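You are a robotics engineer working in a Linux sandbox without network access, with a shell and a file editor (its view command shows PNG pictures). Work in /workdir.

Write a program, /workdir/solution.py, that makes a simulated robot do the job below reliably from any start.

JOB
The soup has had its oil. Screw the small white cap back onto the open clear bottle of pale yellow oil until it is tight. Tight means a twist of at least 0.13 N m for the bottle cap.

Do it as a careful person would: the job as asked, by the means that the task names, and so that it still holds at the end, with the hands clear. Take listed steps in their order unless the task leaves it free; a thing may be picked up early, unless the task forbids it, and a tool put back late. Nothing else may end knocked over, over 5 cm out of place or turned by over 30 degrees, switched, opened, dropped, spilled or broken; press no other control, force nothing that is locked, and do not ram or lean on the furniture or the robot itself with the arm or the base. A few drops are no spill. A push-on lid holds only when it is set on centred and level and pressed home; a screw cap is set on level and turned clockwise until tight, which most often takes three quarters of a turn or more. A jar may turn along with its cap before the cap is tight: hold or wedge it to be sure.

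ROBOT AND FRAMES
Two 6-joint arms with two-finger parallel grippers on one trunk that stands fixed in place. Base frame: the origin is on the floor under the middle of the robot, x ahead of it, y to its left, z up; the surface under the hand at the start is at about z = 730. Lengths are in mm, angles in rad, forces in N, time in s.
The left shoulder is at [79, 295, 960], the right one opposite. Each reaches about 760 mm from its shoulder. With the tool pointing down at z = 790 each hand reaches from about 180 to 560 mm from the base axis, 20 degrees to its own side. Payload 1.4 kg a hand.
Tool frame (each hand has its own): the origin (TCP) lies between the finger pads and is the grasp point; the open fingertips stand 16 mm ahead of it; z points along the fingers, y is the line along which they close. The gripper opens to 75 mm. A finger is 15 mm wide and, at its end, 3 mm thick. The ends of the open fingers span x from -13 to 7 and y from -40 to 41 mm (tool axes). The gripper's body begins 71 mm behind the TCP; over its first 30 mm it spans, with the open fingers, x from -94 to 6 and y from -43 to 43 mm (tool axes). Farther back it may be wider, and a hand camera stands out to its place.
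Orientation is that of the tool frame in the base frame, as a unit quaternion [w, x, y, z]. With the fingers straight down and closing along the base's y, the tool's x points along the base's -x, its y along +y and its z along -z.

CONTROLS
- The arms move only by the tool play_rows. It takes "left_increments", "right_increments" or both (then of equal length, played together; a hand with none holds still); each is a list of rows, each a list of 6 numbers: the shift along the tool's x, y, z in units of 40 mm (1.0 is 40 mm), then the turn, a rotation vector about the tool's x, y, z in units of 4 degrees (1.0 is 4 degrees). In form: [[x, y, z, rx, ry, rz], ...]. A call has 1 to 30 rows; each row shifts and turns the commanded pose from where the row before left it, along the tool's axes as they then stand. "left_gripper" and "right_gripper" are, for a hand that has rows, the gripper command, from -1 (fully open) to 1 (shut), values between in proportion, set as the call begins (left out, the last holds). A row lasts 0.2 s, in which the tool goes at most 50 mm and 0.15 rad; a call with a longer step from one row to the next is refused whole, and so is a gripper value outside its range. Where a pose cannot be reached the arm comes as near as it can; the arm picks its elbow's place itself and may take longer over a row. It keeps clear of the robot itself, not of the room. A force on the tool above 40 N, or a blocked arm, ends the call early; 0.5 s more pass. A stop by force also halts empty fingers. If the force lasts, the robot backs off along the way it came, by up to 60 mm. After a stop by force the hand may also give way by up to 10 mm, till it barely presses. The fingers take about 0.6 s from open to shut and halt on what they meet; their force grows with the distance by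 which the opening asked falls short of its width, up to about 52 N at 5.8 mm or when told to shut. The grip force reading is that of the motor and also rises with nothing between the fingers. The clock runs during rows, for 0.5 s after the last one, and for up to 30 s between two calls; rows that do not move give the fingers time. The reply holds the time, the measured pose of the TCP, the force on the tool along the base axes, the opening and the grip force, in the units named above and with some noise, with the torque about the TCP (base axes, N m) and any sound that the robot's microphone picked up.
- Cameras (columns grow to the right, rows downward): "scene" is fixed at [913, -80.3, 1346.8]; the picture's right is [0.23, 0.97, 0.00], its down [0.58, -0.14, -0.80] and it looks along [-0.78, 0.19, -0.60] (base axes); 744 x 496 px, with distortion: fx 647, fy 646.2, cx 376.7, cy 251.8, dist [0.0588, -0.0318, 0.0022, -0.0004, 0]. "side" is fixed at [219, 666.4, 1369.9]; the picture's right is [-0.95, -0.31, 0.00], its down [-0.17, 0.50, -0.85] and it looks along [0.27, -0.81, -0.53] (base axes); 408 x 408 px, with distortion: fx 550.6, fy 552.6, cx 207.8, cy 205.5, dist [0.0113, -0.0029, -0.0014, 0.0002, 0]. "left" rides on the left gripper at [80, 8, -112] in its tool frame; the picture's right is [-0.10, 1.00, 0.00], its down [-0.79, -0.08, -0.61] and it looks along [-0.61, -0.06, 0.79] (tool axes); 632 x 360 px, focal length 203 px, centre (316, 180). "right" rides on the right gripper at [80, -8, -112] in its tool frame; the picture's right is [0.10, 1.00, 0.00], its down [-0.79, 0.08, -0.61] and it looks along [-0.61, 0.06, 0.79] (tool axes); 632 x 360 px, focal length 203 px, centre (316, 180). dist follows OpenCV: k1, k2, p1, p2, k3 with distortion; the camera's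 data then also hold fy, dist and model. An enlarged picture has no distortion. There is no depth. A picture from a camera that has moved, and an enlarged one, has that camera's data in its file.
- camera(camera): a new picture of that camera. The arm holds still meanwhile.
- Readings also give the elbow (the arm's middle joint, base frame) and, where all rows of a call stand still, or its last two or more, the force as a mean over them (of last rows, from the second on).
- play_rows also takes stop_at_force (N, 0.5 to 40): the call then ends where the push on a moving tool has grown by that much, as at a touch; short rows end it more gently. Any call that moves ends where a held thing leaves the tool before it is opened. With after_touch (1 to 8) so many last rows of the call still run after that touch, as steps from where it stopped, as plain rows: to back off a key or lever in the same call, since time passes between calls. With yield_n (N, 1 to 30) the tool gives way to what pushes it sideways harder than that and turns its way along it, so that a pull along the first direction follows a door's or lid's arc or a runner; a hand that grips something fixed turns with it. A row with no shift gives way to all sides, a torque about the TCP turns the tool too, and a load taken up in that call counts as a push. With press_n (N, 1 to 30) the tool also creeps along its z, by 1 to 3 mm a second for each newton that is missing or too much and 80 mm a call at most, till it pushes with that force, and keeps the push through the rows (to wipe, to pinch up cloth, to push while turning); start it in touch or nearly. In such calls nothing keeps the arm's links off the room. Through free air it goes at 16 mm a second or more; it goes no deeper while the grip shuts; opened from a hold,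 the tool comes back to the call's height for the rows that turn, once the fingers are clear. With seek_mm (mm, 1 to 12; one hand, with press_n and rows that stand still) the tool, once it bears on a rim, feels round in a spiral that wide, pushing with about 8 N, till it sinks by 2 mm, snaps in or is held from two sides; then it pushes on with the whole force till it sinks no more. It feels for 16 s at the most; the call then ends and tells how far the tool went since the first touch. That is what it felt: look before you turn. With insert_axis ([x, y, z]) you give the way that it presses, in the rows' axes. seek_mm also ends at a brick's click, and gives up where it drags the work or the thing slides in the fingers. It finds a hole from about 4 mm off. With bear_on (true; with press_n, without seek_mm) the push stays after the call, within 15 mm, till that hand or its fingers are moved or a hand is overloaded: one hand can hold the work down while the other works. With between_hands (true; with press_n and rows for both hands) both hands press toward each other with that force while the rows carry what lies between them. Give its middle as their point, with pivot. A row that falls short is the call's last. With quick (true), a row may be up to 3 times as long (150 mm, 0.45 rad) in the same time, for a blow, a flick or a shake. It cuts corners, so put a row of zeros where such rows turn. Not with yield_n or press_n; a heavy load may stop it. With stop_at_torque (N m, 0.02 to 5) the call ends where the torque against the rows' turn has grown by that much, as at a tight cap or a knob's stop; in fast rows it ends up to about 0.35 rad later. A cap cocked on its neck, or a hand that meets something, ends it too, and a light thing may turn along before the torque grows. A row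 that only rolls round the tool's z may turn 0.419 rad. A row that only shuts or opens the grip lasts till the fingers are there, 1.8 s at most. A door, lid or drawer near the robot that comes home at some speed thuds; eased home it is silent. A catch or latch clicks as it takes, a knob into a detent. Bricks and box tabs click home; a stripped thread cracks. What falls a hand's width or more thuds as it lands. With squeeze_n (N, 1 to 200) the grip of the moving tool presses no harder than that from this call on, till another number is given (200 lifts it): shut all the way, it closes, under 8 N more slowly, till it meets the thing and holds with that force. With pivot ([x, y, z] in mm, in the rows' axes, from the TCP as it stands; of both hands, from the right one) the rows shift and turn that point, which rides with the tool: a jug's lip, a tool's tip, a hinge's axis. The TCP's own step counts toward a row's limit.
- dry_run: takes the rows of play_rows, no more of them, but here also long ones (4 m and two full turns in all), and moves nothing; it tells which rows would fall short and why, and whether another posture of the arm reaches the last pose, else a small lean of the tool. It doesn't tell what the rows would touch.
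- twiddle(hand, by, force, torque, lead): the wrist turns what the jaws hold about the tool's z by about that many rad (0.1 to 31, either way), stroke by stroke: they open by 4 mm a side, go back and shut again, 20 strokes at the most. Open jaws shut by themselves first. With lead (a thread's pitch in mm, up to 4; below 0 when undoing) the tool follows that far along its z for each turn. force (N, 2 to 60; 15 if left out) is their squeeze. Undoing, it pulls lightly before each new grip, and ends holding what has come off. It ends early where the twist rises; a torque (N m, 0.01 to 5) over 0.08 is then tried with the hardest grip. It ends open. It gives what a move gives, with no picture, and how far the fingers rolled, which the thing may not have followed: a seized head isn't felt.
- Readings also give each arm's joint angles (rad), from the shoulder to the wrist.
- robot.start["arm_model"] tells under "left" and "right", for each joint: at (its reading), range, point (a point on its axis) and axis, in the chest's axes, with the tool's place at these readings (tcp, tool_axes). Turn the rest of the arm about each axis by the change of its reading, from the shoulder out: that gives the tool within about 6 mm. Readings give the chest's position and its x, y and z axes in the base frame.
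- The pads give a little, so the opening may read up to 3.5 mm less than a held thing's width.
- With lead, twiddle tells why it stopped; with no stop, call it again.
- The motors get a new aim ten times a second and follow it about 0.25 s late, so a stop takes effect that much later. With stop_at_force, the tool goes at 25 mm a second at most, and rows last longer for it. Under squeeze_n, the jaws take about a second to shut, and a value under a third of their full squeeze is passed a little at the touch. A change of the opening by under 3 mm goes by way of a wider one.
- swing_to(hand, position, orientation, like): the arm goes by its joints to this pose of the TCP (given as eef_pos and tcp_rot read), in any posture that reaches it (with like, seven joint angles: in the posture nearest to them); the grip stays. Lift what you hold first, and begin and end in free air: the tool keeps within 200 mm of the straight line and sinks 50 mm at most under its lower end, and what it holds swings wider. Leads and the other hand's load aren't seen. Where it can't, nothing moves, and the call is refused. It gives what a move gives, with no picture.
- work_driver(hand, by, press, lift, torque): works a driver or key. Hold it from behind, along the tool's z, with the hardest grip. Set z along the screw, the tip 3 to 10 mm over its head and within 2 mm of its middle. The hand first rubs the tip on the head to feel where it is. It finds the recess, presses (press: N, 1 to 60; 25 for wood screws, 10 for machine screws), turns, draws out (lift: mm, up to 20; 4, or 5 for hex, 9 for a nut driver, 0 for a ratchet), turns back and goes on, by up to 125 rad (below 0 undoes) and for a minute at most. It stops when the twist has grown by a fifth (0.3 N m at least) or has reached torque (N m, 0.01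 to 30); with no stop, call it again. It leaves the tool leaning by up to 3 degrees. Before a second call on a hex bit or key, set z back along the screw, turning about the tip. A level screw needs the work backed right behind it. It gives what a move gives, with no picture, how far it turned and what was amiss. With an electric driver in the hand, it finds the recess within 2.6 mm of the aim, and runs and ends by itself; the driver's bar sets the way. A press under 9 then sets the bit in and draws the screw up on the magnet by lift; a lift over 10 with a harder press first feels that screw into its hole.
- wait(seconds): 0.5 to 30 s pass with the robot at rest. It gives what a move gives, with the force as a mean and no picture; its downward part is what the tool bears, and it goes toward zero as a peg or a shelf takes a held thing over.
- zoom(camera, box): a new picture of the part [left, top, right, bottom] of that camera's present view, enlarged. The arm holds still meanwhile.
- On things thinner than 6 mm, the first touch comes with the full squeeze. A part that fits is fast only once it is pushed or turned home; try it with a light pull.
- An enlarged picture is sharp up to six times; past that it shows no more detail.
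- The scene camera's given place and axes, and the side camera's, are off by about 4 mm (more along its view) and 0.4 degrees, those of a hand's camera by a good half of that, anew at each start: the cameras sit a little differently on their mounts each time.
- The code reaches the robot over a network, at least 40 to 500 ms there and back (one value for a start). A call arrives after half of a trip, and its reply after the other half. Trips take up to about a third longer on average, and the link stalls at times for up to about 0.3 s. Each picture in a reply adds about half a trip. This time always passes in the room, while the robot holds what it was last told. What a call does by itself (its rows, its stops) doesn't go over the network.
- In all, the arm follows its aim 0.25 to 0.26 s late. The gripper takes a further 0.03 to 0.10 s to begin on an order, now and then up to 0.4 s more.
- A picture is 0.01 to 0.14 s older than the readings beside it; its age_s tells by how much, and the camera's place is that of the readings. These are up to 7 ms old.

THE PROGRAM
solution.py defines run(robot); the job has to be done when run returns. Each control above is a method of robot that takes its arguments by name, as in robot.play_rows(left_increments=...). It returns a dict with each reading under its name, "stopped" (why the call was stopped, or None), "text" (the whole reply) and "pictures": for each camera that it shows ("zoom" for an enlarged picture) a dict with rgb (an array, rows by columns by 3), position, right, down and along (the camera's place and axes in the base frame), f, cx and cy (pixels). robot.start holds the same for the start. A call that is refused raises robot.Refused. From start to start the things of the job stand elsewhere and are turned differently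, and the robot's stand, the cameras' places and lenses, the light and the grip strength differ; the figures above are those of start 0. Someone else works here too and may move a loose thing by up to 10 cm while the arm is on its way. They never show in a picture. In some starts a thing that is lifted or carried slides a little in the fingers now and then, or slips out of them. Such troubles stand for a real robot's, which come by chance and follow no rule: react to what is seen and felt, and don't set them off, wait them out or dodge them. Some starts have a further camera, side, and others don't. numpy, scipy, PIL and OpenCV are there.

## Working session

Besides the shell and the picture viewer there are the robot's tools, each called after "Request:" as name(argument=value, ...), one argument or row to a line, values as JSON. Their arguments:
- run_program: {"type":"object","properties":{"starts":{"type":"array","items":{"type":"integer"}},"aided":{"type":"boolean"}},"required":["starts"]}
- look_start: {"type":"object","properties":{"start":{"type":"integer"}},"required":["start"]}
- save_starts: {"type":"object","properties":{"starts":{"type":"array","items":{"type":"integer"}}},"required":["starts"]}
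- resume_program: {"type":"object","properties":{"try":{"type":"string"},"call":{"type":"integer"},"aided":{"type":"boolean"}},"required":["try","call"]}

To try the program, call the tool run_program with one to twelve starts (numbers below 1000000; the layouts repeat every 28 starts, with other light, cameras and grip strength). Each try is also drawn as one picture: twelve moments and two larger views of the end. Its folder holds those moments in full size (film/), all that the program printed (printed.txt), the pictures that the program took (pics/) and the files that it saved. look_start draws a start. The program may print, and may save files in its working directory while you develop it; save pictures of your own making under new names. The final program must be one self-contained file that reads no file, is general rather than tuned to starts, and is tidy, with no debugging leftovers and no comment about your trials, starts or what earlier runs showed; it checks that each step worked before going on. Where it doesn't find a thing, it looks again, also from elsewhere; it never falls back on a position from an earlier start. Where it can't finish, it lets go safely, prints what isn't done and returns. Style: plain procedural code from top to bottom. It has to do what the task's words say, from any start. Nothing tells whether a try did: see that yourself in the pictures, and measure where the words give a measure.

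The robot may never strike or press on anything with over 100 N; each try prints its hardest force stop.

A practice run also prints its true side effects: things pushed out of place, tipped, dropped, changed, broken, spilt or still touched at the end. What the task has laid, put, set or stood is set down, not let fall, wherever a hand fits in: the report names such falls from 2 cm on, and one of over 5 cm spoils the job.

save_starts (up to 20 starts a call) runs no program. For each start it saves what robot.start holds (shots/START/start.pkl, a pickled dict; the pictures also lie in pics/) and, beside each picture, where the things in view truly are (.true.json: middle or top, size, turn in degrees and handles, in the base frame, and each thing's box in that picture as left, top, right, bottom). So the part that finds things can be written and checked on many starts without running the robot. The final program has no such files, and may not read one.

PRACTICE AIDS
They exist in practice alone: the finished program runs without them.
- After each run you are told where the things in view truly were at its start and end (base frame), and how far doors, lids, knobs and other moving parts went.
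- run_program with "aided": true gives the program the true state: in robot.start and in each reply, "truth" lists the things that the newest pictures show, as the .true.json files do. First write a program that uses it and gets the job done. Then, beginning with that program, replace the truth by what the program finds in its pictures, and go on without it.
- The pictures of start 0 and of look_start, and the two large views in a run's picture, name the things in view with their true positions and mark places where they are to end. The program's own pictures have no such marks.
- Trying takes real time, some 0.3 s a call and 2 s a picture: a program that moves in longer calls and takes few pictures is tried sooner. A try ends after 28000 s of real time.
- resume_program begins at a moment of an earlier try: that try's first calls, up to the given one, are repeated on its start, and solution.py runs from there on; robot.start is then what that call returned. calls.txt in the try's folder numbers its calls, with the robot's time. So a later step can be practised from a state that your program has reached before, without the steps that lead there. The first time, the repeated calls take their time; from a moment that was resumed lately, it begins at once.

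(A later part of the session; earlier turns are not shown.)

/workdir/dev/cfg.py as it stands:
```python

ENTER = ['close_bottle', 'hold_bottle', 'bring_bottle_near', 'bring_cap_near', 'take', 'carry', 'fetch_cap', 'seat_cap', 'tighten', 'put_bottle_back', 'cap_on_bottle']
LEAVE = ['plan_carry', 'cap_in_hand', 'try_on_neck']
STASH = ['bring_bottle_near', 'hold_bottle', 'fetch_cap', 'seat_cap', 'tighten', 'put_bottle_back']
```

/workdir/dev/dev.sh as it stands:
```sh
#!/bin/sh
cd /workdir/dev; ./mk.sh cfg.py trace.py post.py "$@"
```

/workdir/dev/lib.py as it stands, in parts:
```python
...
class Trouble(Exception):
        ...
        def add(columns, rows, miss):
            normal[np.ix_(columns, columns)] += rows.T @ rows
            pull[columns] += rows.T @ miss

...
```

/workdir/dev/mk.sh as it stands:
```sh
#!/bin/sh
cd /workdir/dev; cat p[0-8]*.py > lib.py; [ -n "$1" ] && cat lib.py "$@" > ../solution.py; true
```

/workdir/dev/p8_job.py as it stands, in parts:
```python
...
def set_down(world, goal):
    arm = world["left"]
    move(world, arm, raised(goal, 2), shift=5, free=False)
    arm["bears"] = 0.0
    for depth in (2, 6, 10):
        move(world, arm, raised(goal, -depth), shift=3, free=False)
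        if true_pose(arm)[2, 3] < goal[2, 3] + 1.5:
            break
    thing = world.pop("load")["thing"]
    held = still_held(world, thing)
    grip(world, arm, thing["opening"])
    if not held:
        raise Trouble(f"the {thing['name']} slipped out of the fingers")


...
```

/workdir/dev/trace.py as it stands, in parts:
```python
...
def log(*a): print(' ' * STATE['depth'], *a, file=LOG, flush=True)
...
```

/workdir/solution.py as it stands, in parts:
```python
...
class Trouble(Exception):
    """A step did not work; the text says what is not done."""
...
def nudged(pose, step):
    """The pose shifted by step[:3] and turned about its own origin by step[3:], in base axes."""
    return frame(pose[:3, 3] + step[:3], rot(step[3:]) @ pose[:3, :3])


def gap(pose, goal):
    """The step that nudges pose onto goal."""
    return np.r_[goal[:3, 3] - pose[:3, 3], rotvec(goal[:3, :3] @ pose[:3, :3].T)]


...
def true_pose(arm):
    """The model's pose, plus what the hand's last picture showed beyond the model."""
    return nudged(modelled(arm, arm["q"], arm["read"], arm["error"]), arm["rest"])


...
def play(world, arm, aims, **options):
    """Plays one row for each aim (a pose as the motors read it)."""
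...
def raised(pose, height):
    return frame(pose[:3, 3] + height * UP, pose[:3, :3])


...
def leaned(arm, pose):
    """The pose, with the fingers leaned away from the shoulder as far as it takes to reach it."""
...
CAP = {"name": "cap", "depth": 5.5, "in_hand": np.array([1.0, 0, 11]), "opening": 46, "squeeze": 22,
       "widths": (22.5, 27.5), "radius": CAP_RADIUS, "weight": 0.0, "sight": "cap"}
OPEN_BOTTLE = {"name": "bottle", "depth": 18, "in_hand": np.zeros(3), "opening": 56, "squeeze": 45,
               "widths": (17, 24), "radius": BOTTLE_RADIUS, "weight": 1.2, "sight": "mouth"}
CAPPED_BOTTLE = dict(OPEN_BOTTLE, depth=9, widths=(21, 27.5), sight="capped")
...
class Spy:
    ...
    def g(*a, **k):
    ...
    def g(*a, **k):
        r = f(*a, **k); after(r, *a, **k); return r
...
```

View /workdir/runs/047_start505537/film.png

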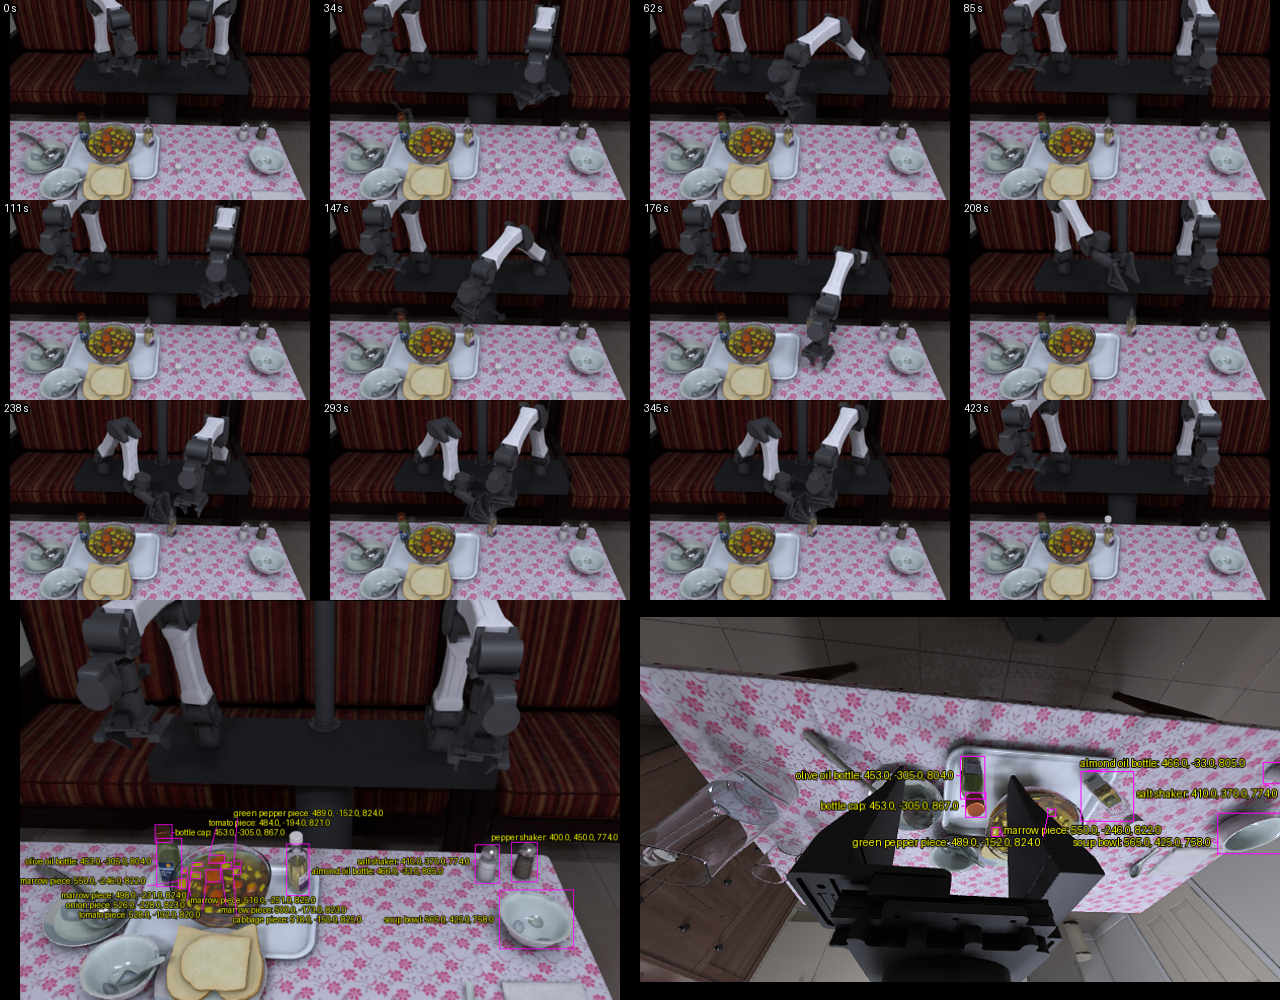

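```bash
cd /workdir/runs; ls 047_start505537 047_start505537/film; sed -n 24,36p 047_start505537/calls.txt | cut -c1-260; echo; sed -n 24,36p 047_start125330/calls.txt | cut -c1-200
```

```text
047_start505537:
bring_bottle_near.pkl
calls.txt
fetch_cap.pkl
film
film.png
hold_bottle.pkl
log.txt
pics
printed.txt
put_bottle_back.pkl
seat_cap.pkl
solution.py
tighten.pkl
views.pkl

047_start505537/film:
00_0s.png
01_34s.png
02_62s.png
03_85s.png
04_111s.png
05_147s.png
06_176s.png
07_208s.png
08_238s.png
09_293s.png
10_345s.png
11_423s.png
24 70.7 s play_rows
25 71.8 s play_rows
26 72.7 s play_rows
27 74.2 s play_rows
28 75.1 s play_rows
29 77.6 s play_rows
30 78.5 s swing_to
31 80.0 s play_rows
32 81.1 s play_rows
33 82.0 s swing_to
34 85.1 s play_rows
35 89.2 s play_rows
36 89.4 s camera

24 66.9 s play_rows
25 68.3 s play_rows
26 69.1 s play_rows
27 71.3 s play_rows
28 72.3 s play_rows
29 75.2 s play_rows
30 77.2 s play_rows
31 79.1 s play_rows
32 81.3 s play_rows
33 83.9 s play_rows
34 85.3 s play_rows
35 90.3 s play_rows
36 92.1 s play_rows
```

```bash
cd /workdir/dev; cat > t20.py <<'E'
import glob,re,collections,numpy as np
D=collections.defaultdict(list)
for d in sorted(glob.glob('/workdir/runs/0[2-4]*_start*')):
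    try: L=open(d+'/log.txt').read()
    except: continue
    if '#0 t=0 close_bottle' not in L: continue
    s=int(d.split('start')[-1]); out={}
    for k in ('cap','mouth'):
        for m in re.finditer(r'#(\d+) %s \[([^\]]*)\] -> \[([^\]]*)\] share ([\d.]+)'%k,L):
            if float(m[4])>=.5:
                out[k]=(np.array(m[2].split(),float)+np.array(m[3].split(),float))[:2].round(); break
    if len(out)==2: D[s%28].append((d.split('/')[-1],out))
n=0
for l in sorted(D):
    c=np.array([o['cap'] for _,o in D[l]]); m=np.array([o['mouth'] for _,o in D[l]]); n+=len(c)
    print(l,len(c),'cap',np.median(c,0),np.abs(c-np.median(c,0)).max(),'mouth',np.median(m,0),np.abs(m-np.median(m,0)).max())
print(n)
E
python3 t20.py
```

```text
0 2 cap [534.  91.] 1.0 mouth [323.   47.5] 0.5
1 2 cap [595.5  91.5] 0.5 mouth [402.5   9. ] 0.5
2 3 cap [589. 139.] 2.0 mouth [501.  10.] 1.0
3 2 cap [580.5  90. ] 1.0 mouth [371.5 -21.5] 0.5
4 1 cap [591.  89.] 0.0 mouth [434.  76.] 0.0
5 2 cap [542.  92.] 2.0 mouth [404.  47.] 2.0
6 1 cap [581.  90.] 0.0 mouth [466.  31.] 0.0
7 3 cap [535.  41.] 2.0 mouth [526. -76.] 1.0
8 2 cap [540.5  41. ] 0.5 mouth [336.5   6. ] 0.5
9 3 cap [590.  90.] 2.0 mouth [483.  61.] 2.0
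10 2 cap [587.   89.5] 1.0 mouth [348. -99.] 0.0
11 1 cap [540.  90.] 0.0 mouth [328. -14.] 0.0
12 1 cap [589. 138.] 0.0 mouth [368.  71.] 0.0
13 1 cap [592.  91.] 0.0 mouth [455. 100.] 0.0
14 1 cap [595. 138.] 0.0 mouth [401.  61.] 0.0
15 2 cap [641. 140.] 0.0 mouth [552.5  93. ] 0.5
16 1 cap [587. 139.] 0.0 mouth [354. -10.] 0.0
17 3 cap [544. 140.] 1.0 mouth [470. 131.] 2.0
18 1 cap [589. 137.] 0.0 mouth [388. -31.] 0.0
19 2 cap [539.5 141. ] 0.5 mouth [413.5  25. ] 0.5
20 2 cap [359.5 406. ] 1.0 mouth [376.  103.5] 0.5
21 2 cap [540.  40.] 1.0 mouth [496.  -76.5] 0.5
22 2 cap [538.5  92. ] 1.0 mouth [317.5 -69.5] 0.5
23 1 cap [540.  90.] 0.0 mouth [478.  31.] 0.0
24 1 cap [589. 138.] 0.0 mouth [367.  60.] 0.0
25 2 cap [590.  92.] 0.0 mouth [471.  -33.5] 0.5
26 3 cap [588.  91.] 1.0 mouth [566. -32.] 2.0
27 1 cap [586.  89.] 0.0 mouth [400.  75.] 0.0
50
```

```bash
cd /workdir/dev; cat > t21.py <<'E'
import glob,re,collections,numpy as np
rows=[];first=collections.defaultdict(set)
for d in sorted(glob.glob('/workdir/runs/0[2-4]*_start*')):
    try: L=open(d+'/log.txt').read()
    except: continue
    if '#0 t=0 close_bottle' not in L: continue
    s=int(d.split('start')[-1])
    m=re.search(r'take  (\w+)',L)
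    if m: first[s%28].add(m[1]+('+carry' if re.search(r'plan_carry  _ cap',L) else ''))
    for m in re.finditer(r'cap_in_hand  left \[([^\]]*)\] -> \[([^\]]*)\]',L):
        a,b=np.array(m[1].split(),float),np.array(m[2].split(),float); rows.append((np.abs(b-a).max(),d.split('/')[-1],(b-a).round(1)))
    for m in re.finditer(r'.*(TROUBLE|left the tool).*',L): print(d.split('/')[-1], m[0].strip()[:130])
for r in sorted(rows,key=lambda r:-r[0])[:5]: print(r)
print(len(rows)); print({k:sorted(v) for k,v in sorted(first.items())})
E
python3 t21.py
```

```text
029_start35 #177 TROUBLE in take the bottle is not where it was
029_start35 #190 TROUBLE in take the bottle is not where it was
029_start35 #203 TROUBLE in take the bottle is not where it was
029_start58 #178 TROUBLE in put_bottle_back the bottle does not stand where it was set down
029_start58 #213 TROUBLE in put_bottle_back the closed bottle is nowhere to be seen
029_start58 #247 TROUBLE in put_bottle_back the closed bottle is nowhere to be seen
029_start93 #51 TROUBLE in take something keeps the left hand from its place
032_start122 #35 TROUBLE in bring_cap_near the left hand has no room to take the cap
035_start24 #197 TROUBLE in close_bottle the cap binds too soon, so it may be cocked
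035_start53 #182 TROUBLE in close_bottle the cap binds too soon, so it may be cocked
036_start329506 #103 TROUBLE in tighten the left hand was stopped on its way: out of reach
047_start125330 #57 TROUBLE in hold_bottle the bottle is not where it was
047_start505537 #29 !! stopped in row 5 (left hand): the held thing left the tool; the commanded pose is now the measured one
047_start505537 #30 TROUBLE in carry the left hand was stopped on its way: stopped in row 5 (left hand): the held thing left the tool; the command
047_start777738 #57 TROUBLE in hold_bottle the bottle is not where it was
(np.float64(3.9), '032_start180', array([ 0.6, -3.9,  0.4]))
(np.float64(3.3), '047_start800499', array([-0.2,  3.3,  0.1]))
(np.float64(3.0), '036_start598781', array([-1.,  3.,  0.]))
(np.float64(2.9), '036_start771576', array([0.1, 2.9, 0.6]))
(np.float64(2.7), '047_start26178', array([ 0.5,  2.7, -0.2]))
56
{0: ['cap'], 1: ['cap+carry'], 2: ['bottle+carry'], 3: ['cap+carry'], 4: ['cap+carry'], 5: ['cap+carry'], 6: ['bottle+carry'], 7: ['bottle+carry'], 8: ['cap+carry'], 9: ['bottle+carry'], 10: ['bottle+carry'], 11: ['bottle'], 12: ['cap+carry'], 13: ['bottle+carry'], 14: ['bottle+carry'], 15: ['bottle+carry'], 16: ['cap+carry'], 17: ['bottle', 'cap+carry'], 18: ['cap+carry'], 19: ['bottle'], 20: ['cap'], 21: ['bottle+carry'], 22: ['bottle'], 23: ['bottle+carry'], 24: ['cap+carry'], 25: ['bottle+carry'], 26: ['bottle+carry'], 27: ['cap+carry']}
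```

```bash
cd /workdir/dev; python3 - <<'E'
s=open('p8_job.py').read()
old='''        if true_pose(arm)[2, 3] < goal[2, 3] + 1.5:
            break
'''
new='''        # A hand that stays far above the goal rests on a thing that has slid down in the fingers.
        if not 1.5 < true_pose(arm)[2, 3] - goal[2, 3] < 8:
            break
'''
assert old in s
open('p8_job.py','w').write(s.replace(old,new))
E
cat > e20.py <<'E'

LAY={0:(323,47),20:(376,103),1:(402,9),19:(413,25),5:(404,47),9:(483,61),12:(368,71),22:(317,-69),26:(566,-32),2:(501,10),10:(348,-99),11:(328,-14)}
_lr=look_round
def look_round(w):
    _lr(w)
    if 'lay' in STATE: return
    k=STATE['lay']=min(LAY,key=lambda k:np.linalg.norm(w['mouth'][:2]-LAY[k])); log('LAYOUT',k)
    if k==5: w['cap']=w['cap']+[-30,55,0]
    if k==9: w['mouth']=w['mouth']+[20,70,0]
    if k==12: w['mouth']=w['mouth']+[30,-40,0]
def drop(w,what):
    STATE['dropped']=1; arm=w['left']
    play(w,arm,[arm['aim']]*3,left_gripper=0.0); play(w,arm,[arm['aim']]*5,left_gripper=1.0); log('DROPPED',what,true_pose(arm)[:3,3]); raise Trouble('induced '+what)
_sc=seat_cap
def seat_cap(w):
    h={0:40,20:110,19:190,11:70}.get(STATE['lay'])
    if h and 'dropped' not in STATE:
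        move(w,w['left'],leaned(w['left'],raised(true_pose(w['left']),h))); drop(w,'cap')
    return _sc(w)
_mv2=move
def move(w,arm,*g,**k):
    if k.get('shift')==14 and 'dropped' not in STATE:
        t=w['load']['thing']; L=STATE['lay']
        if (L==1 and t is CAP) or (L==22 and t is OPEN_BOTTLE) or (L==26 and t is CAPPED_BOTTLE):
            _mv2(w,arm,nudged(true_pose(arm),0.6*gap(true_pose(arm),g[-1])),**k); drop(w,t['name'])
    return _mv2(w,arm,*g,**k)
E
./dev.sh e20.py; python3 -c "
import ast; ast.parse(open('/workdir/solution.py').read())
print([28*1000+l for l in (0,20,1,19,5,9,12,22,26,11)])"
```

```text
[28000, 28020, 28001, 28019, 28005, 28009, 28012, 28022, 28026, 28011]
```

Request:
run_program(
  starts=[125330,777738,28000,28020,28001,28019,28005,28009,28012,28022,28026,28011],
)

```text
start 125330: the program ran to its end; ended at 343 s after 194 calls; force stops 0; side effects: none; picture: runs/048_start125330/film.png
truly, at the start (base frame, mm): almond oil bottle middle [501.0, 11.0, 805.0], turned 143.0 degrees; marrow piece middle [461.0, -141.0, 825.0], turned 90.0 degrees; bottle cap middle [452.0, -256.0, 867.0], turned 87.0 degrees; green pepper piece middle [477.0, -172.0, 825.0], turned 90.0 degrees; green pepper piece middle [489.0, -102.0, 824.0], turned 90.0 degrees; tomato piece middle [484.0, -145.0, 821.0], turned 90.0 degrees; marrow piece middle [500.0, -123.0, 823.0], turned 90.0 degrees; onion piece middle [504.0, -86.0, 825.0], turned 90.0 degrees; cabbage piece middle [505.0, -74.0, 825.0], turned 90.0 degrees; marrow piece middle [498.0, -181.0, 824.0], turned 90.0 degrees; cabbage piece middle [518.0, -100.0, 825.0], turned 90.0 degrees; green pepper piece middle [520.0, -114.0, 825.0], turned 90.0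 degrees; onion piece middle [521.0, -55.0, 823.0], turned 90.0 degrees; onion piece middle [528.0, -80.0, 823.0], turned 90.0 degrees; tomato piece middle [528.0, -143.0, 820.0], turned 90.0 degrees; olive oil bottle middle [452.0, -256.0, 804.0], turned 87.0 degrees
truly, at the end (base frame, mm): almond oil bottle middle [502.0, 12.0, 805.0], turned 144.0 degrees; bottle cap middle [453.0, -256.0, 867.0], turned 87.0 degrees; salt shaker middle [410.0, 420.0, 774.0], turned 100.0 degrees; olive oil bottle middle [453.0, -256.0, 804.0], turned 87.0 degrees; green pepper piece middle [477.0, -172.0, 825.0], turned 90.0 degrees; pepper shaker middle [400.0, 500.0, 774.0], turned 70.0 degrees; marrow piece middle [516.0, -201.0, 825.0], turned 90.0 degrees; marrow piece middle [498.0, -181.0, 824.0], turned 90.0 degrees; marrow piece middle [461.0, -141.0, 825.0], turned 90.0 degrees; tomato piece middle [484.0, -145.0, 821.0], turned 90.0 degrees; onion piece middle [526.0, -178.0, 823.0], turned 90.0 degrees; marrow piece middle [550.0, -196.0, 822.0], turned 90.0 degrees; cabbage piece middle [555.0, -178.0, 826.0], turned 90.0 degrees; marrow piece middle [500.0, -123.0, 823.0], turned 90.0 degrees; steel ladle middle [504.0, -449.0, 742.0], turned -126.0 degrees; tomato piece middle [528.0, -143.0, 820.0], turned 90.0 degrees
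The cap is on and tight.

start 777738: the program ran to its end; ended at 346 s after 188 calls; force stops 0; side effects: none; picture: runs/048_start777738/film.png
truly, at the start (base frame, mm): almond oil bottle middle [350.0, -102.0, 802.0], turned 93.0 degrees; bottle cap middle [452.0, -306.0, 867.0], turned 87.0 degrees; tomato piece middle [484.0, -195.0, 821.0], turned 90.0 degrees; green pepper piece middle [489.0, -152.0, 824.0], turned 90.0 degrees; marrow piece middle [498.0, -231.0, 824.0], turned 90.0 degrees; marrow piece middle [500.0, -173.0, 823.0], turned 90.0 degrees; marrow piece middle [516.0, -251.0, 825.0], turned 90.0 degrees; olive oil bottle middle [452.0, -306.0, 804.0], turned 87.0 degrees; cabbage piece middle [505.0, -124.0, 825.0], turned 90.0 degrees; cabbage piece middle [518.0, -150.0, 825.0], turned 90.0 degrees; onion piece middle [526.0, -228.0, 823.0], turned 90.0 degrees; tomato piece middle [528.0, -193.0, 820.0], turned 90.0 degrees; marrow piece middle [536.0, -160.0, 825.0], turned 90.0 degrees; onion piece middle [528.0, -130.0, 823.0], turned 90.0 degrees; onion piece middle [521.0, -105.0, 823.0], turned 90.0 degrees; marrow piece middle [550.0, -246.0, 822.0], turned 90.0 degrees
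truly, at the end (base frame, mm): almond oil bottle middle [351.0, -98.0, 802.0], turned 77.0 degrees; bottle cap middle [452.0, -306.0, 867.0], turned 87.0 degrees; salt shaker middle [410.0, 370.0, 774.0], turned 100.0 degrees; olive oil bottle middle [452.0, -306.0, 804.0], turned 87.0 degrees; pepper shaker middle [400.0, 450.0, 774.0], turned 70.0 degrees; marrow piece middle [498.0, -231.0, 824.0], turned 90.0 degrees; marrow piece middle [516.0, -251.0, 825.0], turned 90.0 degrees; bottle cap middle [351.0, -98.0, 870.0], turned -80.0 degrees; tomato piece middle [484.0, -195.0, 821.0], turned 90.0 degrees; onion piece middle [526.0, -228.0, 823.0], turned 90.0 degrees; marrow piece middle [500.0, -173.0, 823.0], turned 90.0 degrees; marrow piece middle [550.0, -246.0, 822.0], turned 90.0 degrees; green pepper piece middle [489.0, -152.0, 824.0], turned 90.0 degrees; tomato piece middle [528.0, -193.0, 820.0], turned 90.0 degrees; green pepper piece middle [520.0, -164.0, 825.0], turned 90.0 degrees; cabbage piece middle [518.0, -150.0, 825.0], turned 90.0 degrees
The cap is on and tight.

start 28000: the program ran to its end; ended at 390 s after 191 calls; force stops 0; side effects: none; picture: runs/048_start28000/film.png
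truly, at the start (base frame, mm): almond oil bottle middle [328.0, 46.0, 802.0], turned 108.0 degrees; salt shaker middle [360.0, 370.0, 774.0], turned 100.0 degrees; marrow piece middle [411.0, -191.0, 825.0], turned 90.0 degrees; green pepper piece middle [439.0, -152.0, 824.0], turned 90.0 degrees; cabbage piece middle [455.0, -124.0, 825.0], turned 90.0 degrees; tomato piece middle [434.0, -195.0, 821.0], turned 90.0 degrees; marrow piece middle [450.0, -173.0, 823.0], turned 90.0 degrees; onion piece middle [471.0, -105.0, 823.0], turned 90.0 degrees; cabbage piece middle [468.0, -150.0, 825.0], turned 90.0 degrees; green pepper piece middle [470.0, -164.0, 825.0], turned 90.0 degrees; onion piece middle [478.0, -130.0, 823.0], turned 90.0 degrees; bottle cap middle [402.0, -306.0, 867.0], turned 87.0 degrees; marrow piece middle [486.0, -160.0, 825.0], turned 90.0 degrees; marrow piece middle [448.0, -231.0, 824.0], turned 90.0 degrees; tomato piece middle [478.0, -193.0, 820.0], turned 90.0 degrees; marrow piece middle [508.0, -92.0, 825.0], turned 90.0 degrees
truly, at the end (base frame, mm): almond oil bottle middle [332.0, 42.0, 802.0], turned 90.0 degrees; bottle cap middle [332.0, 42.0, 870.0], turned -9.0 degrees; salt shaker middle [360.0, 370.0, 774.0], turned 100.0 degrees; pepper shaker middle [350.0, 450.0, 774.0], turned 70.0 degrees; onion piece middle [471.0, -105.0, 823.0], turned 90.0 degrees; cabbage piece middle [455.0, -124.0, 825.0], turned 90.0 degrees; green pepper piece middle [439.0, -152.0, 824.0], turned 90.0 degrees; marrow piece middle [508.0, -92.0, 825.0], turned 90.0 degrees; onion piece middle [478.0, -130.0, 823.0], turned 90.0 degrees; soup bowl middle [515.0, 425.0, 758.0], turned 160.0 degrees; cabbage piece middle [468.0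, -150.0, 825.0], turned 90.0 degrees; pumpkin piece middle [506.0, -112.0, 822.0], turned 90.0 degrees; marrow piece middle [411.0, -191.0, 825.0], turned 90.0 degrees; marrow piece middle [450.0, -173.0, 823.0], turned 90.0 degrees; green pepper piece middle [470.0, -164.0, 825.0], turned 90.0 degrees; tomato piece middle [501.0, -140.0, 822.0], turned 90.0 degrees
Trouble: induced cap
The cap is on and tight.

start 28020: the program ran to its end; ended at 510 s after 266 calls; force stops 0; side effects: none; picture: runs/048_start28020/film.png
truly, at the start (base frame, mm): almond oil bottle middle [371.0, 105.0, 802.0], turned -148.0 degrees; onion piece middle [443.0, 224.0, 823.0], turned 135.0 degrees; marrow piece middle [460.0, 259.0, 825.0], turned 135.0 degrees; cabbage piece middle [445.0, 199.0, 825.0], turned 135.0 degrees; pumpkin piece middle [472.0, 243.0, 822.0], turned 135.0 degrees; onion piece middle [466.0, 211.0, 823.0], turned 135.0 degrees; green pepper piece middle [454.0, 168.0, 824.0], turned 135.0 degrees; cabbage piece middle [472.0, 189.0, 825.0], turned 135.0 degrees; tomato piece middle [489.0, 220.0, 822.0], turned 135.0 degrees; bottle cap middle [354.0, 410.0, 738.0], turned 135.0 degrees; green pepper piece middle [483.0, 181.0, 825.0], turned 135.0 degrees; marrow piece middle [509.0, 267.0, 824.0], turned 135.0 degrees; marrow piece middle [492.0, 195.0, 825.0], turned 135.0 degrees; marrow piece middle [476.0, 161.0, 823.0], turned 135.0 degrees; marrow piece middle [518.0, 249.0, 823.0], turned 135.0 degrees; marrow piece middle [461.0, 120.0, 825.0], turned 135.0 degrees
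truly, at the end (base frame, mm): almond oil bottle middle [379.0, 102.0, 802.0], turned -132.0 degrees; bottle cap middle [379.0, 102.0, 870.0], turned -76.0 degrees; marrow piece middle [460.0, 259.0, 825.0], turned 135.0 degrees; marrow piece middle [461.0, 120.0, 825.0], turned 135.0 degrees; onion piece middle [443.0, 224.0, 823.0], turned 135.0 degrees; green pepper piece middle [454.0, 168.0, 824.0], turned 135.0 degrees; pumpkin piece middle [472.0, 243.0, 822.0], turned 135.0 degrees; tomato piece middle [480.0, 134.0, 821.0], turned 135.0 degrees; cabbage piece middle [445.0, 199.0, 825.0], turned 135.0 degrees; marrow piece middle [476.0, 161.0, 823.0], turned 135.0 degrees; bottle cap middle [536.0, 33.0, 867.0], turned 132.0 degrees; onion piece middle [466.0, 211.0, 823.0], turned 135.0 degrees; cabbage piece middle [472.0, 189.0, 825.0], turned 135.0 degrees; marrow piece middle [509.0, 267.0, 824.0], turned 135.0 degrees; green pepper piece middle [483.0, 181.0, 825.0], turned 135.0 degrees; tomato piece middle [489.0, 220.0, 822.0], turned 135.0 degrees
Trouble: the cap is nowhere to be seen
Trouble: the cap is nowhere to be seen
Trouble: induced cap
The cap is on and tight.

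start 28001: the program ran to its end; ended at 346 s after 169 calls; force stops 0; side effects: none; picture: runs/048_start28001/film.png
truly, at the start (base frame, mm): almond oil bottle middle [394.0, 6.0, 802.0], turned -35.0 degrees; salt shaker middle [410.0, 370.0, 774.0], turned 100.0 degrees; marrow piece middle [461.0, -191.0, 825.0], turned 90.0 degrees; green pepper piece middle [489.0, -152.0, 824.0], turned 90.0 degrees; cabbage piece middle [505.0, -124.0, 825.0], turned 90.0 degrees; tomato piece middle [484.0, -195.0, 821.0], turned 90.0 degrees; marrow piece middle [500.0, -173.0, 823.0], turned 90.0 degrees; onion piece middle [521.0, -105.0, 823.0], turned 90.0 degrees; cabbage piece middle [518.0, -150.0, 825.0], turned 90.0 degrees; onion piece middle [528.0, -130.0, 823.0], turned 90.0 degrees; bottle cap middle [452.0, -306.0, 867.0], turned 87.0 degrees; marrow piece middle [498.0, -231.0, 824.0], turned 90.0 degrees; pepper shaker middle [400.0, 450.0, 774.0], turned 70.0 degrees; marrow piece middle [536.0, -160.0, 825.0], turned 90.0 degrees; tomato piece middle [528.0, -193.0, 820.0], turned 90.0 degrees; marrow piece middle [558.0, -92.0, 825.0], turned 90.0 degrees
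truly, at the end (base frame, mm): almond oil bottle middle [397.0, 6.0, 802.0], turned -35.0 degrees; bottle cap middle [397.0, 6.0, 870.0], turned -66.0 degrees; salt shaker middle [410.0, 370.0, 774.0], turned 100.0 degrees; cabbage piece middle [505.0, -124.0, 825.0], turned 90.0 degrees; onion piece middle [521.0, -105.0, 823.0], turned 90.0 degrees; onion piece middle [504.0, -136.0, 825.0], turned 90.0 degrees; green pepper piece middle [489.0, -152.0, 824.0], turned 90.0 degrees; onion piece middle [528.0, -130.0, 823.0], turned 90.0 degrees; marrow piece middle [558.0, -92.0, 825.0], turned 90.0 degrees; cabbage piece middle [518.0, -150.0, 825.0], turned 90.0 degrees; pepper shaker middle [400.0, 450.0, 774.0], turned 70.0 degrees; marrow piece middle [461.0, -191.0, 825.0], turned 90.0 degrees; pumpkin piece middle [556.0, -112.0, 822.0], turned 90.0 degrees; marrow piece middle [500.0, -173.0, 823.0], turned 90.0 degrees; tomato piece middle [551.0, -140.0, 822.0], turned 90.0 degrees; marrow piece middle [536.0, -160.0, 825.0], turned 90.0 degrees
Trouble: induced cap
The cap is on and tight.

start 28019: the program ran to its end; ended at 956 s after 422 calls; force stops 0; side effects: almond oil/cap tipped; almond oil/cap was dropped, not set down; picture: runs/048_start28019/film.png
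truly, at the start (base frame, mm): almond oil bottle middle [412.0, 24.0, 805.0], turned 81.0 degrees; green pepper piece middle [439.0, -102.0, 824.0], turned 90.0 degrees; tomato piece middle [434.0, -145.0, 821.0], turned 90.0 degrees; cabbage piece middle [455.0, -74.0, 825.0], turned 90.0 degrees; marrow piece middle [450.0, -123.0, 823.0], turned 90.0 degrees; cabbage piece middle [468.0, -100.0, 825.0], turned 90.0 degrees; bottle cap middle [402.0, -256.0, 867.0], turned 87.0 degrees; onion piece middle [471.0, -55.0, 823.0], turned 90.0 degrees; onion piece middle [478.0, -80.0, 823.0], turned 90.0 degrees; marrow piece middle [448.0, -181.0, 824.0], turned 90.0 degrees; marrow piece middle [486.0, -110.0, 825.0], turned 90.0 degrees; tomato piece middle [478.0, -143.0, 820.0], turned 90.0 degrees; tomato piece middle [501.0, -90.0, 822.0], turned 90.0 degrees; onion piece middle [476.0, -178.0, 823.0], turned 90.0 degrees; marrow piece middle [466.0, -201.0, 825.0], turned 90.0 degrees; pumpkin piece middle [506.0, -62.0, 822.0], turned 90.0 degrees
truly, at the end (base frame, mm): almond oil bottle middle [413.0, 25.0, 805.0], turned 79.0 degrees; bottle cap middle [402.0, -256.0, 867.0], turned 87.0 degrees; olive oil bottle middle [402.0, -256.0, 804.0], turned 87.0 degrees; salt shaker middle [360.0, 420.0, 774.0], turned 100.0 degrees; marrow piece middle [466.0, -201.0, 825.0], turned 90.0 degrees; marrow piece middle [448.0, -181.0, 824.0], turned 90.0 degrees; marrow piece middle [411.0, -141.0, 825.0], turned 90.0 degrees; onion piece middle [476.0, -178.0, 823.0], turned 90.0 degrees; tomato piece middle [434.0, -145.0, 821.0], turned 90.0 degrees; marrow piece middle [500.0, -196.0, 822.0], turned 90.0 degrees; pepper shaker middle [350.0, 500.0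, 774.0], turned 70.0 degrees; steel ladle middle [454.0, -449.0, 742.0], turned -126.0 degrees; marrow piece middle [450.0, -123.0, 823.0], turned 90.0 degrees; tomato piece middle [478.0, -143.0, 820.0], turned 90.0 degrees; bottle cap middle [359.0, 143.0, 738.0], turned 18.0 degrees; marrow piece middle [538.0, -189.0, 823.0], turned 90.0 degrees
Trouble: induced cap
Trouble: the cap is not between the fingers
Trouble: the cap is not where it was
Trouble: the cap is nowhere to be seen
Trouble: the cap is not where it was
Not done: the cap is not tight on the bottle.

start 28005: the program ran to its end; ended at 369 s after 192 calls; force stops 0; side effects: none; picture: runs/048_start28005/film.png
truly, at the start (base frame, mm): almond oil bottle middle [400.0, 44.0, 802.0], turned -14.0 degrees; green pepper piece middle [439.0, -152.0, 824.0], turned 90.0 degrees; marrow piece middle [411.0, -191.0, 825.0], turned 90.0 degrees; cabbage piece middle [455.0, -124.0, 825.0], turned 90.0 degrees; salt shaker middle [360.0, 370.0, 774.0], turned 100.0 degrees; onion piece middle [471.0, -105.0, 823.0], turned 90.0 degrees; marrow piece middle [450.0, -173.0, 823.0], turned 90.0 degrees; cabbage piece middle [468.0, -150.0, 825.0], turned 90.0 degrees; tomato piece middle [434.0, -194.0, 821.0], turned 90.0 degrees; onion piece middle [478.0, -130.0, 823.0], turned 90.0 degrees; marrow piece middle [508.0, -92.0, 825.0], turned 90.0 degrees; marrow piece middle [486.0, -160.0, 825.0], turned 90.0 degrees; pumpkin piece middle [506.0, -112.0, 822.0], turned 90.0 degrees; tomato piece middle [501.0, -140.0, 822.0], turned 90.0 degrees; marrow piece middle [448.0, -231.0, 824.0], turned 90.0 degrees; tomato piece middle [478.0, -192.0, 820.0], turned 90.0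 degrees
truly, at the end (base frame, mm): almond oil bottle middle [400.0, 44.0, 802.0], turned -19.0 degrees; bottle cap middle [400.0, 44.0, 870.0], turned -100.0 degrees; salt shaker middle [360.0, 370.0, 774.0], turned 100.0 degrees; onion piece middle [471.0, -105.0, 823.0], turned 90.0 degrees; marrow piece middle [508.0, -92.0, 825.0], turned 90.0 degrees; cabbage piece middle [455.0, -124.0, 825.0], turned 90.0 degrees; onion piece middle [478.0, -130.0, 823.0], turned 90.0 degrees; pumpkin piece middle [506.0, -112.0, 822.0], turned 90.0 degrees; pepper shaker middle [350.0, 450.0, 774.0], turned 70.0 degrees; green pepper piece middle [439.0, -152.0, 824.0], turned 90.0 degrees; cabbage piece middle [468.0, -150.0, 825.0], turned 90.0 degrees; tomato piece middle [501.0, -140.0, 822.0], turned 90.0 degrees; marrow piece middle [486.0, -160.0, 825.0], turned 90.0 degrees; marrow piece middle [450.0, -173.0, 823.0], turned 90.0 degrees; marrow piece middle [549.0, -121.0, 824.0], turned 90.0 degrees; marrow piece middle [411.0, -191.0, 825.0], turned 90.0 degrees
Trouble: the cap is not where it was
The cap is on and tight.

start 28009: the program ran to its end; ended at 468 s after 219 calls; force stops 0; side effects: none; picture: runs/048_start28009/film.png
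truly, at the start (base frame, mm): almond oil bottle middle [483.0, 60.0, 802.0], turned -113.0 degrees; salt shaker middle [410.0, 370.0, 774.0], turned 100.0 degrees; marrow piece middle [461.0, -191.0, 825.0], turned 90.0 degrees; green pepper piece middle [489.0, -152.0, 824.0], turned 90.0 degrees; cabbage piece middle [505.0, -124.0, 825.0], turned 90.0 degrees; tomato piece middle [484.0, -194.0, 821.0], turned 90.0 degrees; marrow piece middle [500.0, -173.0, 823.0], turned 90.0 degrees; bottle cap middle [453.0, -305.0, 867.0], turned 87.0 degrees; cabbage piece middle [518.0, -150.0, 825.0], turned 90.0 degrees; onion piece middle [521.0, -105.0, 823.0], turned 90.0 degrees; green pepper piece middle [520.0, -164.0, 825.0], turned 90.0 degrees; pepper shaker middle [400.0, 450.0, 774.0], turned 70.0 degrees; onion piece middle [528.0, -130.0, 823.0], turned 90.0 degrees; marrow piece middle [498.0, -231.0, 824.0], turned 90.0 degrees; marrow piece middle [536.0, -160.0, 825.0], turned 90.0 degrees; tomato piece middle [528.0, -192.0, 820.0], turned 90.0 degrees
truly, at the end (base frame, mm): almond oil bottle middle [480.0, 60.0, 802.0], turned -131.0 degrees; bottle cap middle [453.0, -305.0, 867.0], turned 87.0 degrees; salt shaker middle [410.0, 370.0, 774.0], turned 100.0 degrees; olive oil bottle middle [453.0, -305.0, 804.0], turned 87.0 degrees; pepper shaker middle [400.0, 450.0, 774.0], turned 70.0 degrees; marrow piece middle [461.0, -191.0, 825.0], turned 90.0 degrees; marrow piece middle [498.0, -231.0, 824.0], turned 90.0 degrees; marrow piece middle [516.0, -251.0, 825.0], turned 90.0 degrees; tomato piece middle [484.0, -194.0, 821.0], turned 90.0 degrees; onion piece middle [526.0, -228.0, 823.0], turned 90.0 degrees; bottle cap middle [480.0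, 60.0, 870.0], turned -112.0 degrees; marrow piece middle [500.0, -173.0, 823.0], turned 90.0 degrees; marrow piece middle [550.0, -246.0, 822.0], turned 90.0 degrees; green pepper piece middle [489.0, -152.0, 824.0], turned 90.0 degrees; cabbage piece middle [555.0, -228.0, 826.0], turned 90.0 degrees; tomato piece middle [528.0, -192.0, 820.0], turned 90.0 degrees
Trouble: the bottle is not where it was
The cap is on and tight.

start 28012: the program ran to its end; ended at 295 s after 145 calls; force stops 0; side effects: none; picture: runs/048_start28012/film.png
truly, at the start (base frame, mm): almond oil bottle middle [367.0, 72.0, 802.0], turned -169.0 degrees; marrow piece middle [461.0, -141.0, 825.0], turned 90.0 degrees; green pepper piece middle [489.0, -102.0, 824.0], turned 90.0 degrees; cabbage piece middle [505.0, -74.0, 825.0], turned 90.0 degrees; tomato piece middle [484.0, -145.0, 821.0], turned 90.0 degrees; marrow piece middle [500.0, -123.0, 823.0], turned 90.0 degrees; onion piece middle [521.0, -55.0, 823.0], turned 90.0 degrees; cabbage piece middle [518.0, -100.0, 825.0], turned 90.0 degrees; green pepper piece middle [520.0, -114.0, 825.0], turned 90.0 degrees; onion piece middle [528.0, -80.0, 823.0], turned 90.0 degrees; bottle cap middle [452.0, -256.0, 867.0], turned 87.0 degrees; marrow piece middle [498.0, -181.0, 824.0], turned 90.0 degrees; marrow piece middle [536.0, -110.0, 825.0], turned 90.0 degrees; tomato piece middle [528.0, -143.0, 820.0], turned 90.0 degrees; marrow piece middle [558.0, -42.0, 825.0], turned 90.0 degrees; tomato piece middle [551.0, -90.0, 822.0], turned 90.0 degrees
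truly, at the end (base frame, mm): almond oil bottle middle [364.0, 73.0, 802.0], turned -170.0 degrees; bottle cap middle [364.0, 73.0, 870.0], turned -52.0 degrees; salt shaker middle [410.0, 420.0, 774.0], turned 100.0 degrees; cabbage piece middle [505.0, -74.0, 825.0], turned 90.0 degrees; onion piece middle [521.0, -55.0, 823.0], turned 90.0 degrees; green pepper piece middle [489.0, -102.0, 824.0], turned 90.0 degrees; onion piece middle [528.0, -80.0, 823.0], turned 90.0 degrees; marrow piece middle [558.0, -42.0, 825.0], turned 90.0 degrees; cabbage piece middle [518.0, -100.0, 825.0], turned 90.0 degrees; marrow piece middle [461.0, -141.0, 825.0], turned 90.0 degrees; marrow piece middle [500.0, -123.0, 823.0], turned 90.0 degrees; pumpkin piece middle [556.0, -62.0, 822.0], turned 90.0 degrees; pepper shaker middle [400.0, 500.0, 774.0], turned 70.0 degrees; green pepper piece middle [520.0, -114.0, 825.0], turned 90.0 degrees; tomato piece middle [484.0, -145.0, 821.0], turned 90.0 degrees; tomato piece middle [551.0, -90.0, 822.0], turned 90.0 degrees
Trouble: the bottle is not where it was
The cap is on and tight.

start 28022: the program ran to its end; ended at 421 s after 207 calls; force stops 0; side effects: none; picture: runs/048_start28022/film.png
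truly, at the start (base frame, mm): almond oil bottle middle [318.0, -73.0, 802.0], turned -105.0 degrees; marrow piece middle [411.0, -191.0, 825.0], turned 90.0 degrees; bottle cap middle [402.0, -306.0, 867.0], turned 87.0 degrees; green pepper piece middle [439.0, -152.0, 824.0], turned 90.0 degrees; tomato piece middle [434.0, -195.0, 821.0], turned 90.0 degrees; marrow piece middle [450.0, -173.0, 823.0], turned 90.0 degrees; cabbage piece middle [455.0, -124.0, 825.0], turned 90.0 degrees; cabbage piece middle [468.0, -150.0, 825.0], turned 90.0 degrees; marrow piece middle [448.0, -231.0, 824.0], turned 90.0 degrees; green pepper piece middle [470.0, -164.0, 825.0], turned 90.0 degrees; onion piece middle [471.0, -105.0, 823.0], turned 90.0 degrees; onion piece middle [478.0, -130.0, 823.0], turned 90.0 degrees; marrow piece middle [486.0, -160.0, 825.0], turned 90.0 degrees; tomato piece middle [478.0, -193.0, 820.0], turned 90.0 degrees; onion piece middle [476.0, -228.0, 823.0], turned 90.0 degrees; marrow piece middle [466.0, -251.0, 825.0], turned 90.0 degrees
truly, at the end (base frame, mm): almond oil bottle middle [317.0, -70.0, 802.0], turned -109.0 degrees; bottle cap middle [402.0, -306.0, 867.0], turned 87.0 degrees; olive oil bottle middle [402.0, -306.0, 804.0], turned 87.0 degrees; salt shaker middle [360.0, 370.0, 774.0], turned 100.0 degrees; marrow piece middle [466.0, -251.0, 825.0], turned 90.0 degrees; marrow piece middle [448.0, -231.0, 824.0], turned 90.0 degrees; marrow piece middle [411.0, -191.0, 825.0], turned 90.0 degrees; tomato piece middle [434.0, -195.0, 821.0], turned 90.0 degrees; onion piece middle [476.0, -228.0, 823.0], turned 90.0 degrees; pepper shaker middle [350.0, 450.0, 774.0], turned 70.0 degrees; marrow piece middle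 [500.0, -246.0, 822.0], turned 90.0 degrees; cabbage piece middle [505.0, -228.0, 826.0], turned 90.0 degrees; marrow piece middle [450.0, -173.0, 823.0], turned 90.0 degrees; cabbage piece middle [506.0, -221.0, 826.0], turned 90.0 degrees; tomato piece middle [478.0, -193.0, 820.0], turned 90.0 degrees; green pepper piece middle [439.0, -152.0, 824.0], turned 90.0 degrees
Trouble: induced bottle
The cap is on and tight.

start 28026: the program ran to its end; ended at 441 s after 236 calls; force stops 0; side effects: none; picture: runs/048_start28026/film.png
truly, at the start (base frame, mm): almond oil bottle middle [568.0, -34.0, 805.0], turned 28.0 degrees; marrow piece middle [461.0, -191.0, 825.0], turned 90.0 degrees; green pepper piece middle [489.0, -152.0, 824.0], turned 90.0 degrees; tomato piece middle [484.0, -194.0, 821.0], turned 90.0 degrees; cabbage piece middle [505.0, -124.0, 825.0], turned 90.0 degrees; marrow piece middle [500.0, -173.0, 823.0], turned 90.0 degrees; cabbage piece middle [518.0, -150.0, 825.0], turned 90.0 degrees; bottle cap middle [453.0, -305.0, 867.0], turned 87.0 degrees; onion piece middle [521.0, -105.0, 823.0], turned 90.0 degrees; onion piece middle [528.0, -130.0, 823.0], turned 90.0 degrees; marrow piece middle [498.0, -231.0, 824.0], turned 90.0 degrees; marrow piece middle [536.0, -160.0, 825.0], turned 90.0 degrees; tomato piece middle [528.0, -192.0, 820.0], turned 90.0 degrees; tomato piece middle [551.0, -140.0, 822.0], turned 90.0 degrees; onion piece middle [526.0, -228.0, 823.0], turned 90.0 degrees; pumpkin piece middle [556.0, -112.0, 822.0], turned 90.0 degrees
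truly, at the end (base frame, mm): almond oil bottle middle [573.0, -38.0, 805.0], turned 14.0 degrees; bottle cap middle [453.0, -305.0, 867.0], turned 87.0 degrees; salt shaker middle [410.0, 370.0, 774.0], turned 100.0 degrees; olive oil bottle middle [453.0, -305.0, 804.0], turned 87.0 degrees; marrow piece middle [461.0, -191.0, 825.0], turned 90.0 degrees; marrow piece middle [498.0, -231.0, 824.0], turned 90.0 degrees; marrow piece middle [516.0, -251.0, 825.0], turned 90.0 degrees; tomato piece middle [484.0, -194.0, 821.0], turned 90.0 degrees; onion piece middle [526.0, -228.0, 823.0], turned 90.0 degrees; marrow piece middle [500.0, -173.0, 823.0], turned 90.0 degrees; marrow piece middle [550.0, -246.0, 822.0], turned 90.0 degrees; green pepper piece middle [489.0, -152.0, 824.0], turned 90.0 degrees; cabbage piece middle [555.0, -228.0, 826.0], turned 90.0 degrees; tomato piece middle [528.0, -192.0, 820.0], turned 90.0 degrees; cabbage piece middle [518.0, -150.0, 825.0], turned 90.0 degrees; soup bowl middle [565.0, 425.0, 758.0], turned 160.0 degrees
Trouble: the bottle slipped out of the fingers
The cap is on and tight.
Trouble: induced bottle

start 28011: the program ran to its end; ended at 390 s after 192 calls; force stops 0; side effects: none; picture: runs/048_start28011/film.png
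truly, at the start (base frame, mm): almond oil bottle middle [326.0, -16.0, 802.0], turned 42.0 degrees; marrow piece middle [411.0, -191.0, 825.0], turned 90.0 degrees; green pepper piece middle [439.0, -152.0, 824.0], turned 90.0 degrees; cabbage piece middle [455.0, -124.0, 825.0], turned 90.0 degrees; tomato piece middle [434.0, -194.0, 821.0], turned 90.0 degrees; marrow piece middle [450.0, -173.0, 823.0], turned 90.0 degrees; cabbage piece middle [468.0, -150.0, 825.0], turned 90.0 degrees; onion piece middle [471.0, -105.0, 823.0], turned 90.0 degrees; green pepper piece middle [470.0, -164.0, 825.0], turned 90.0 degrees; onion piece middle [478.0, -130.0, 823.0], turned 90.0 degrees; bottle cap middle [403.0, -305.0, 867.0], turned 87.0 degrees; marrow piece middle [448.0, -231.0, 824.0], turned 90.0 degrees; marrow piece middle [486.0, -160.0, 825.0], turned 90.0 degrees; tomato piece middle [478.0, -192.0, 820.0], turned 90.0 degrees; tomato piece middle [501.0, -140.0, 822.0], turned 90.0 degrees; pumpkin piece middle [506.0, -112.0, 822.0], turned 90.0 degrees
truly, at the end (base frame, mm): almond oil bottle middle [327.0, -10.0, 802.0], turned 63.0 degrees; bottle cap middle [327.0, -10.0, 870.0], turned 0.0 degrees; salt shaker middle [360.0, 370.0, 774.0], turned 100.0 degrees; cabbage piece middle [455.0, -124.0, 825.0], turned 90.0 degrees; onion piece middle [454.0, -136.0, 825.0], turned 90.0 degrees; onion piece middle [471.0, -105.0, 823.0], turned 90.0 degrees; green pepper piece middle [439.0, -152.0, 824.0], turned 90.0 degrees; marrow piece middle [411.0, -191.0, 825.0], turned 90.0 degrees; onion piece middle [478.0, -130.0, 823.0], turned 90.0 degrees; cabbage piece middle [468.0, -150.0, 825.0], turned 90.0 degrees; pepper shaker middle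 [350.0, 450.0, 774.0], turned 70.0 degrees; marrow piece middle [508.0, -92.0, 825.0], turned 90.0 degrees; marrow piece middle [450.0, -173.0, 823.0], turned 90.0 degrees; green pepper piece middle [470.0, -164.0, 825.0], turned 90.0 degrees; tomato piece middle [434.0, -194.0, 821.0], turned 90.0 degrees; pumpkin piece middle [506.0, -112.0, 822.0], turned 90.0 degrees
Trouble: induced cap
The cap is on and tight.
```

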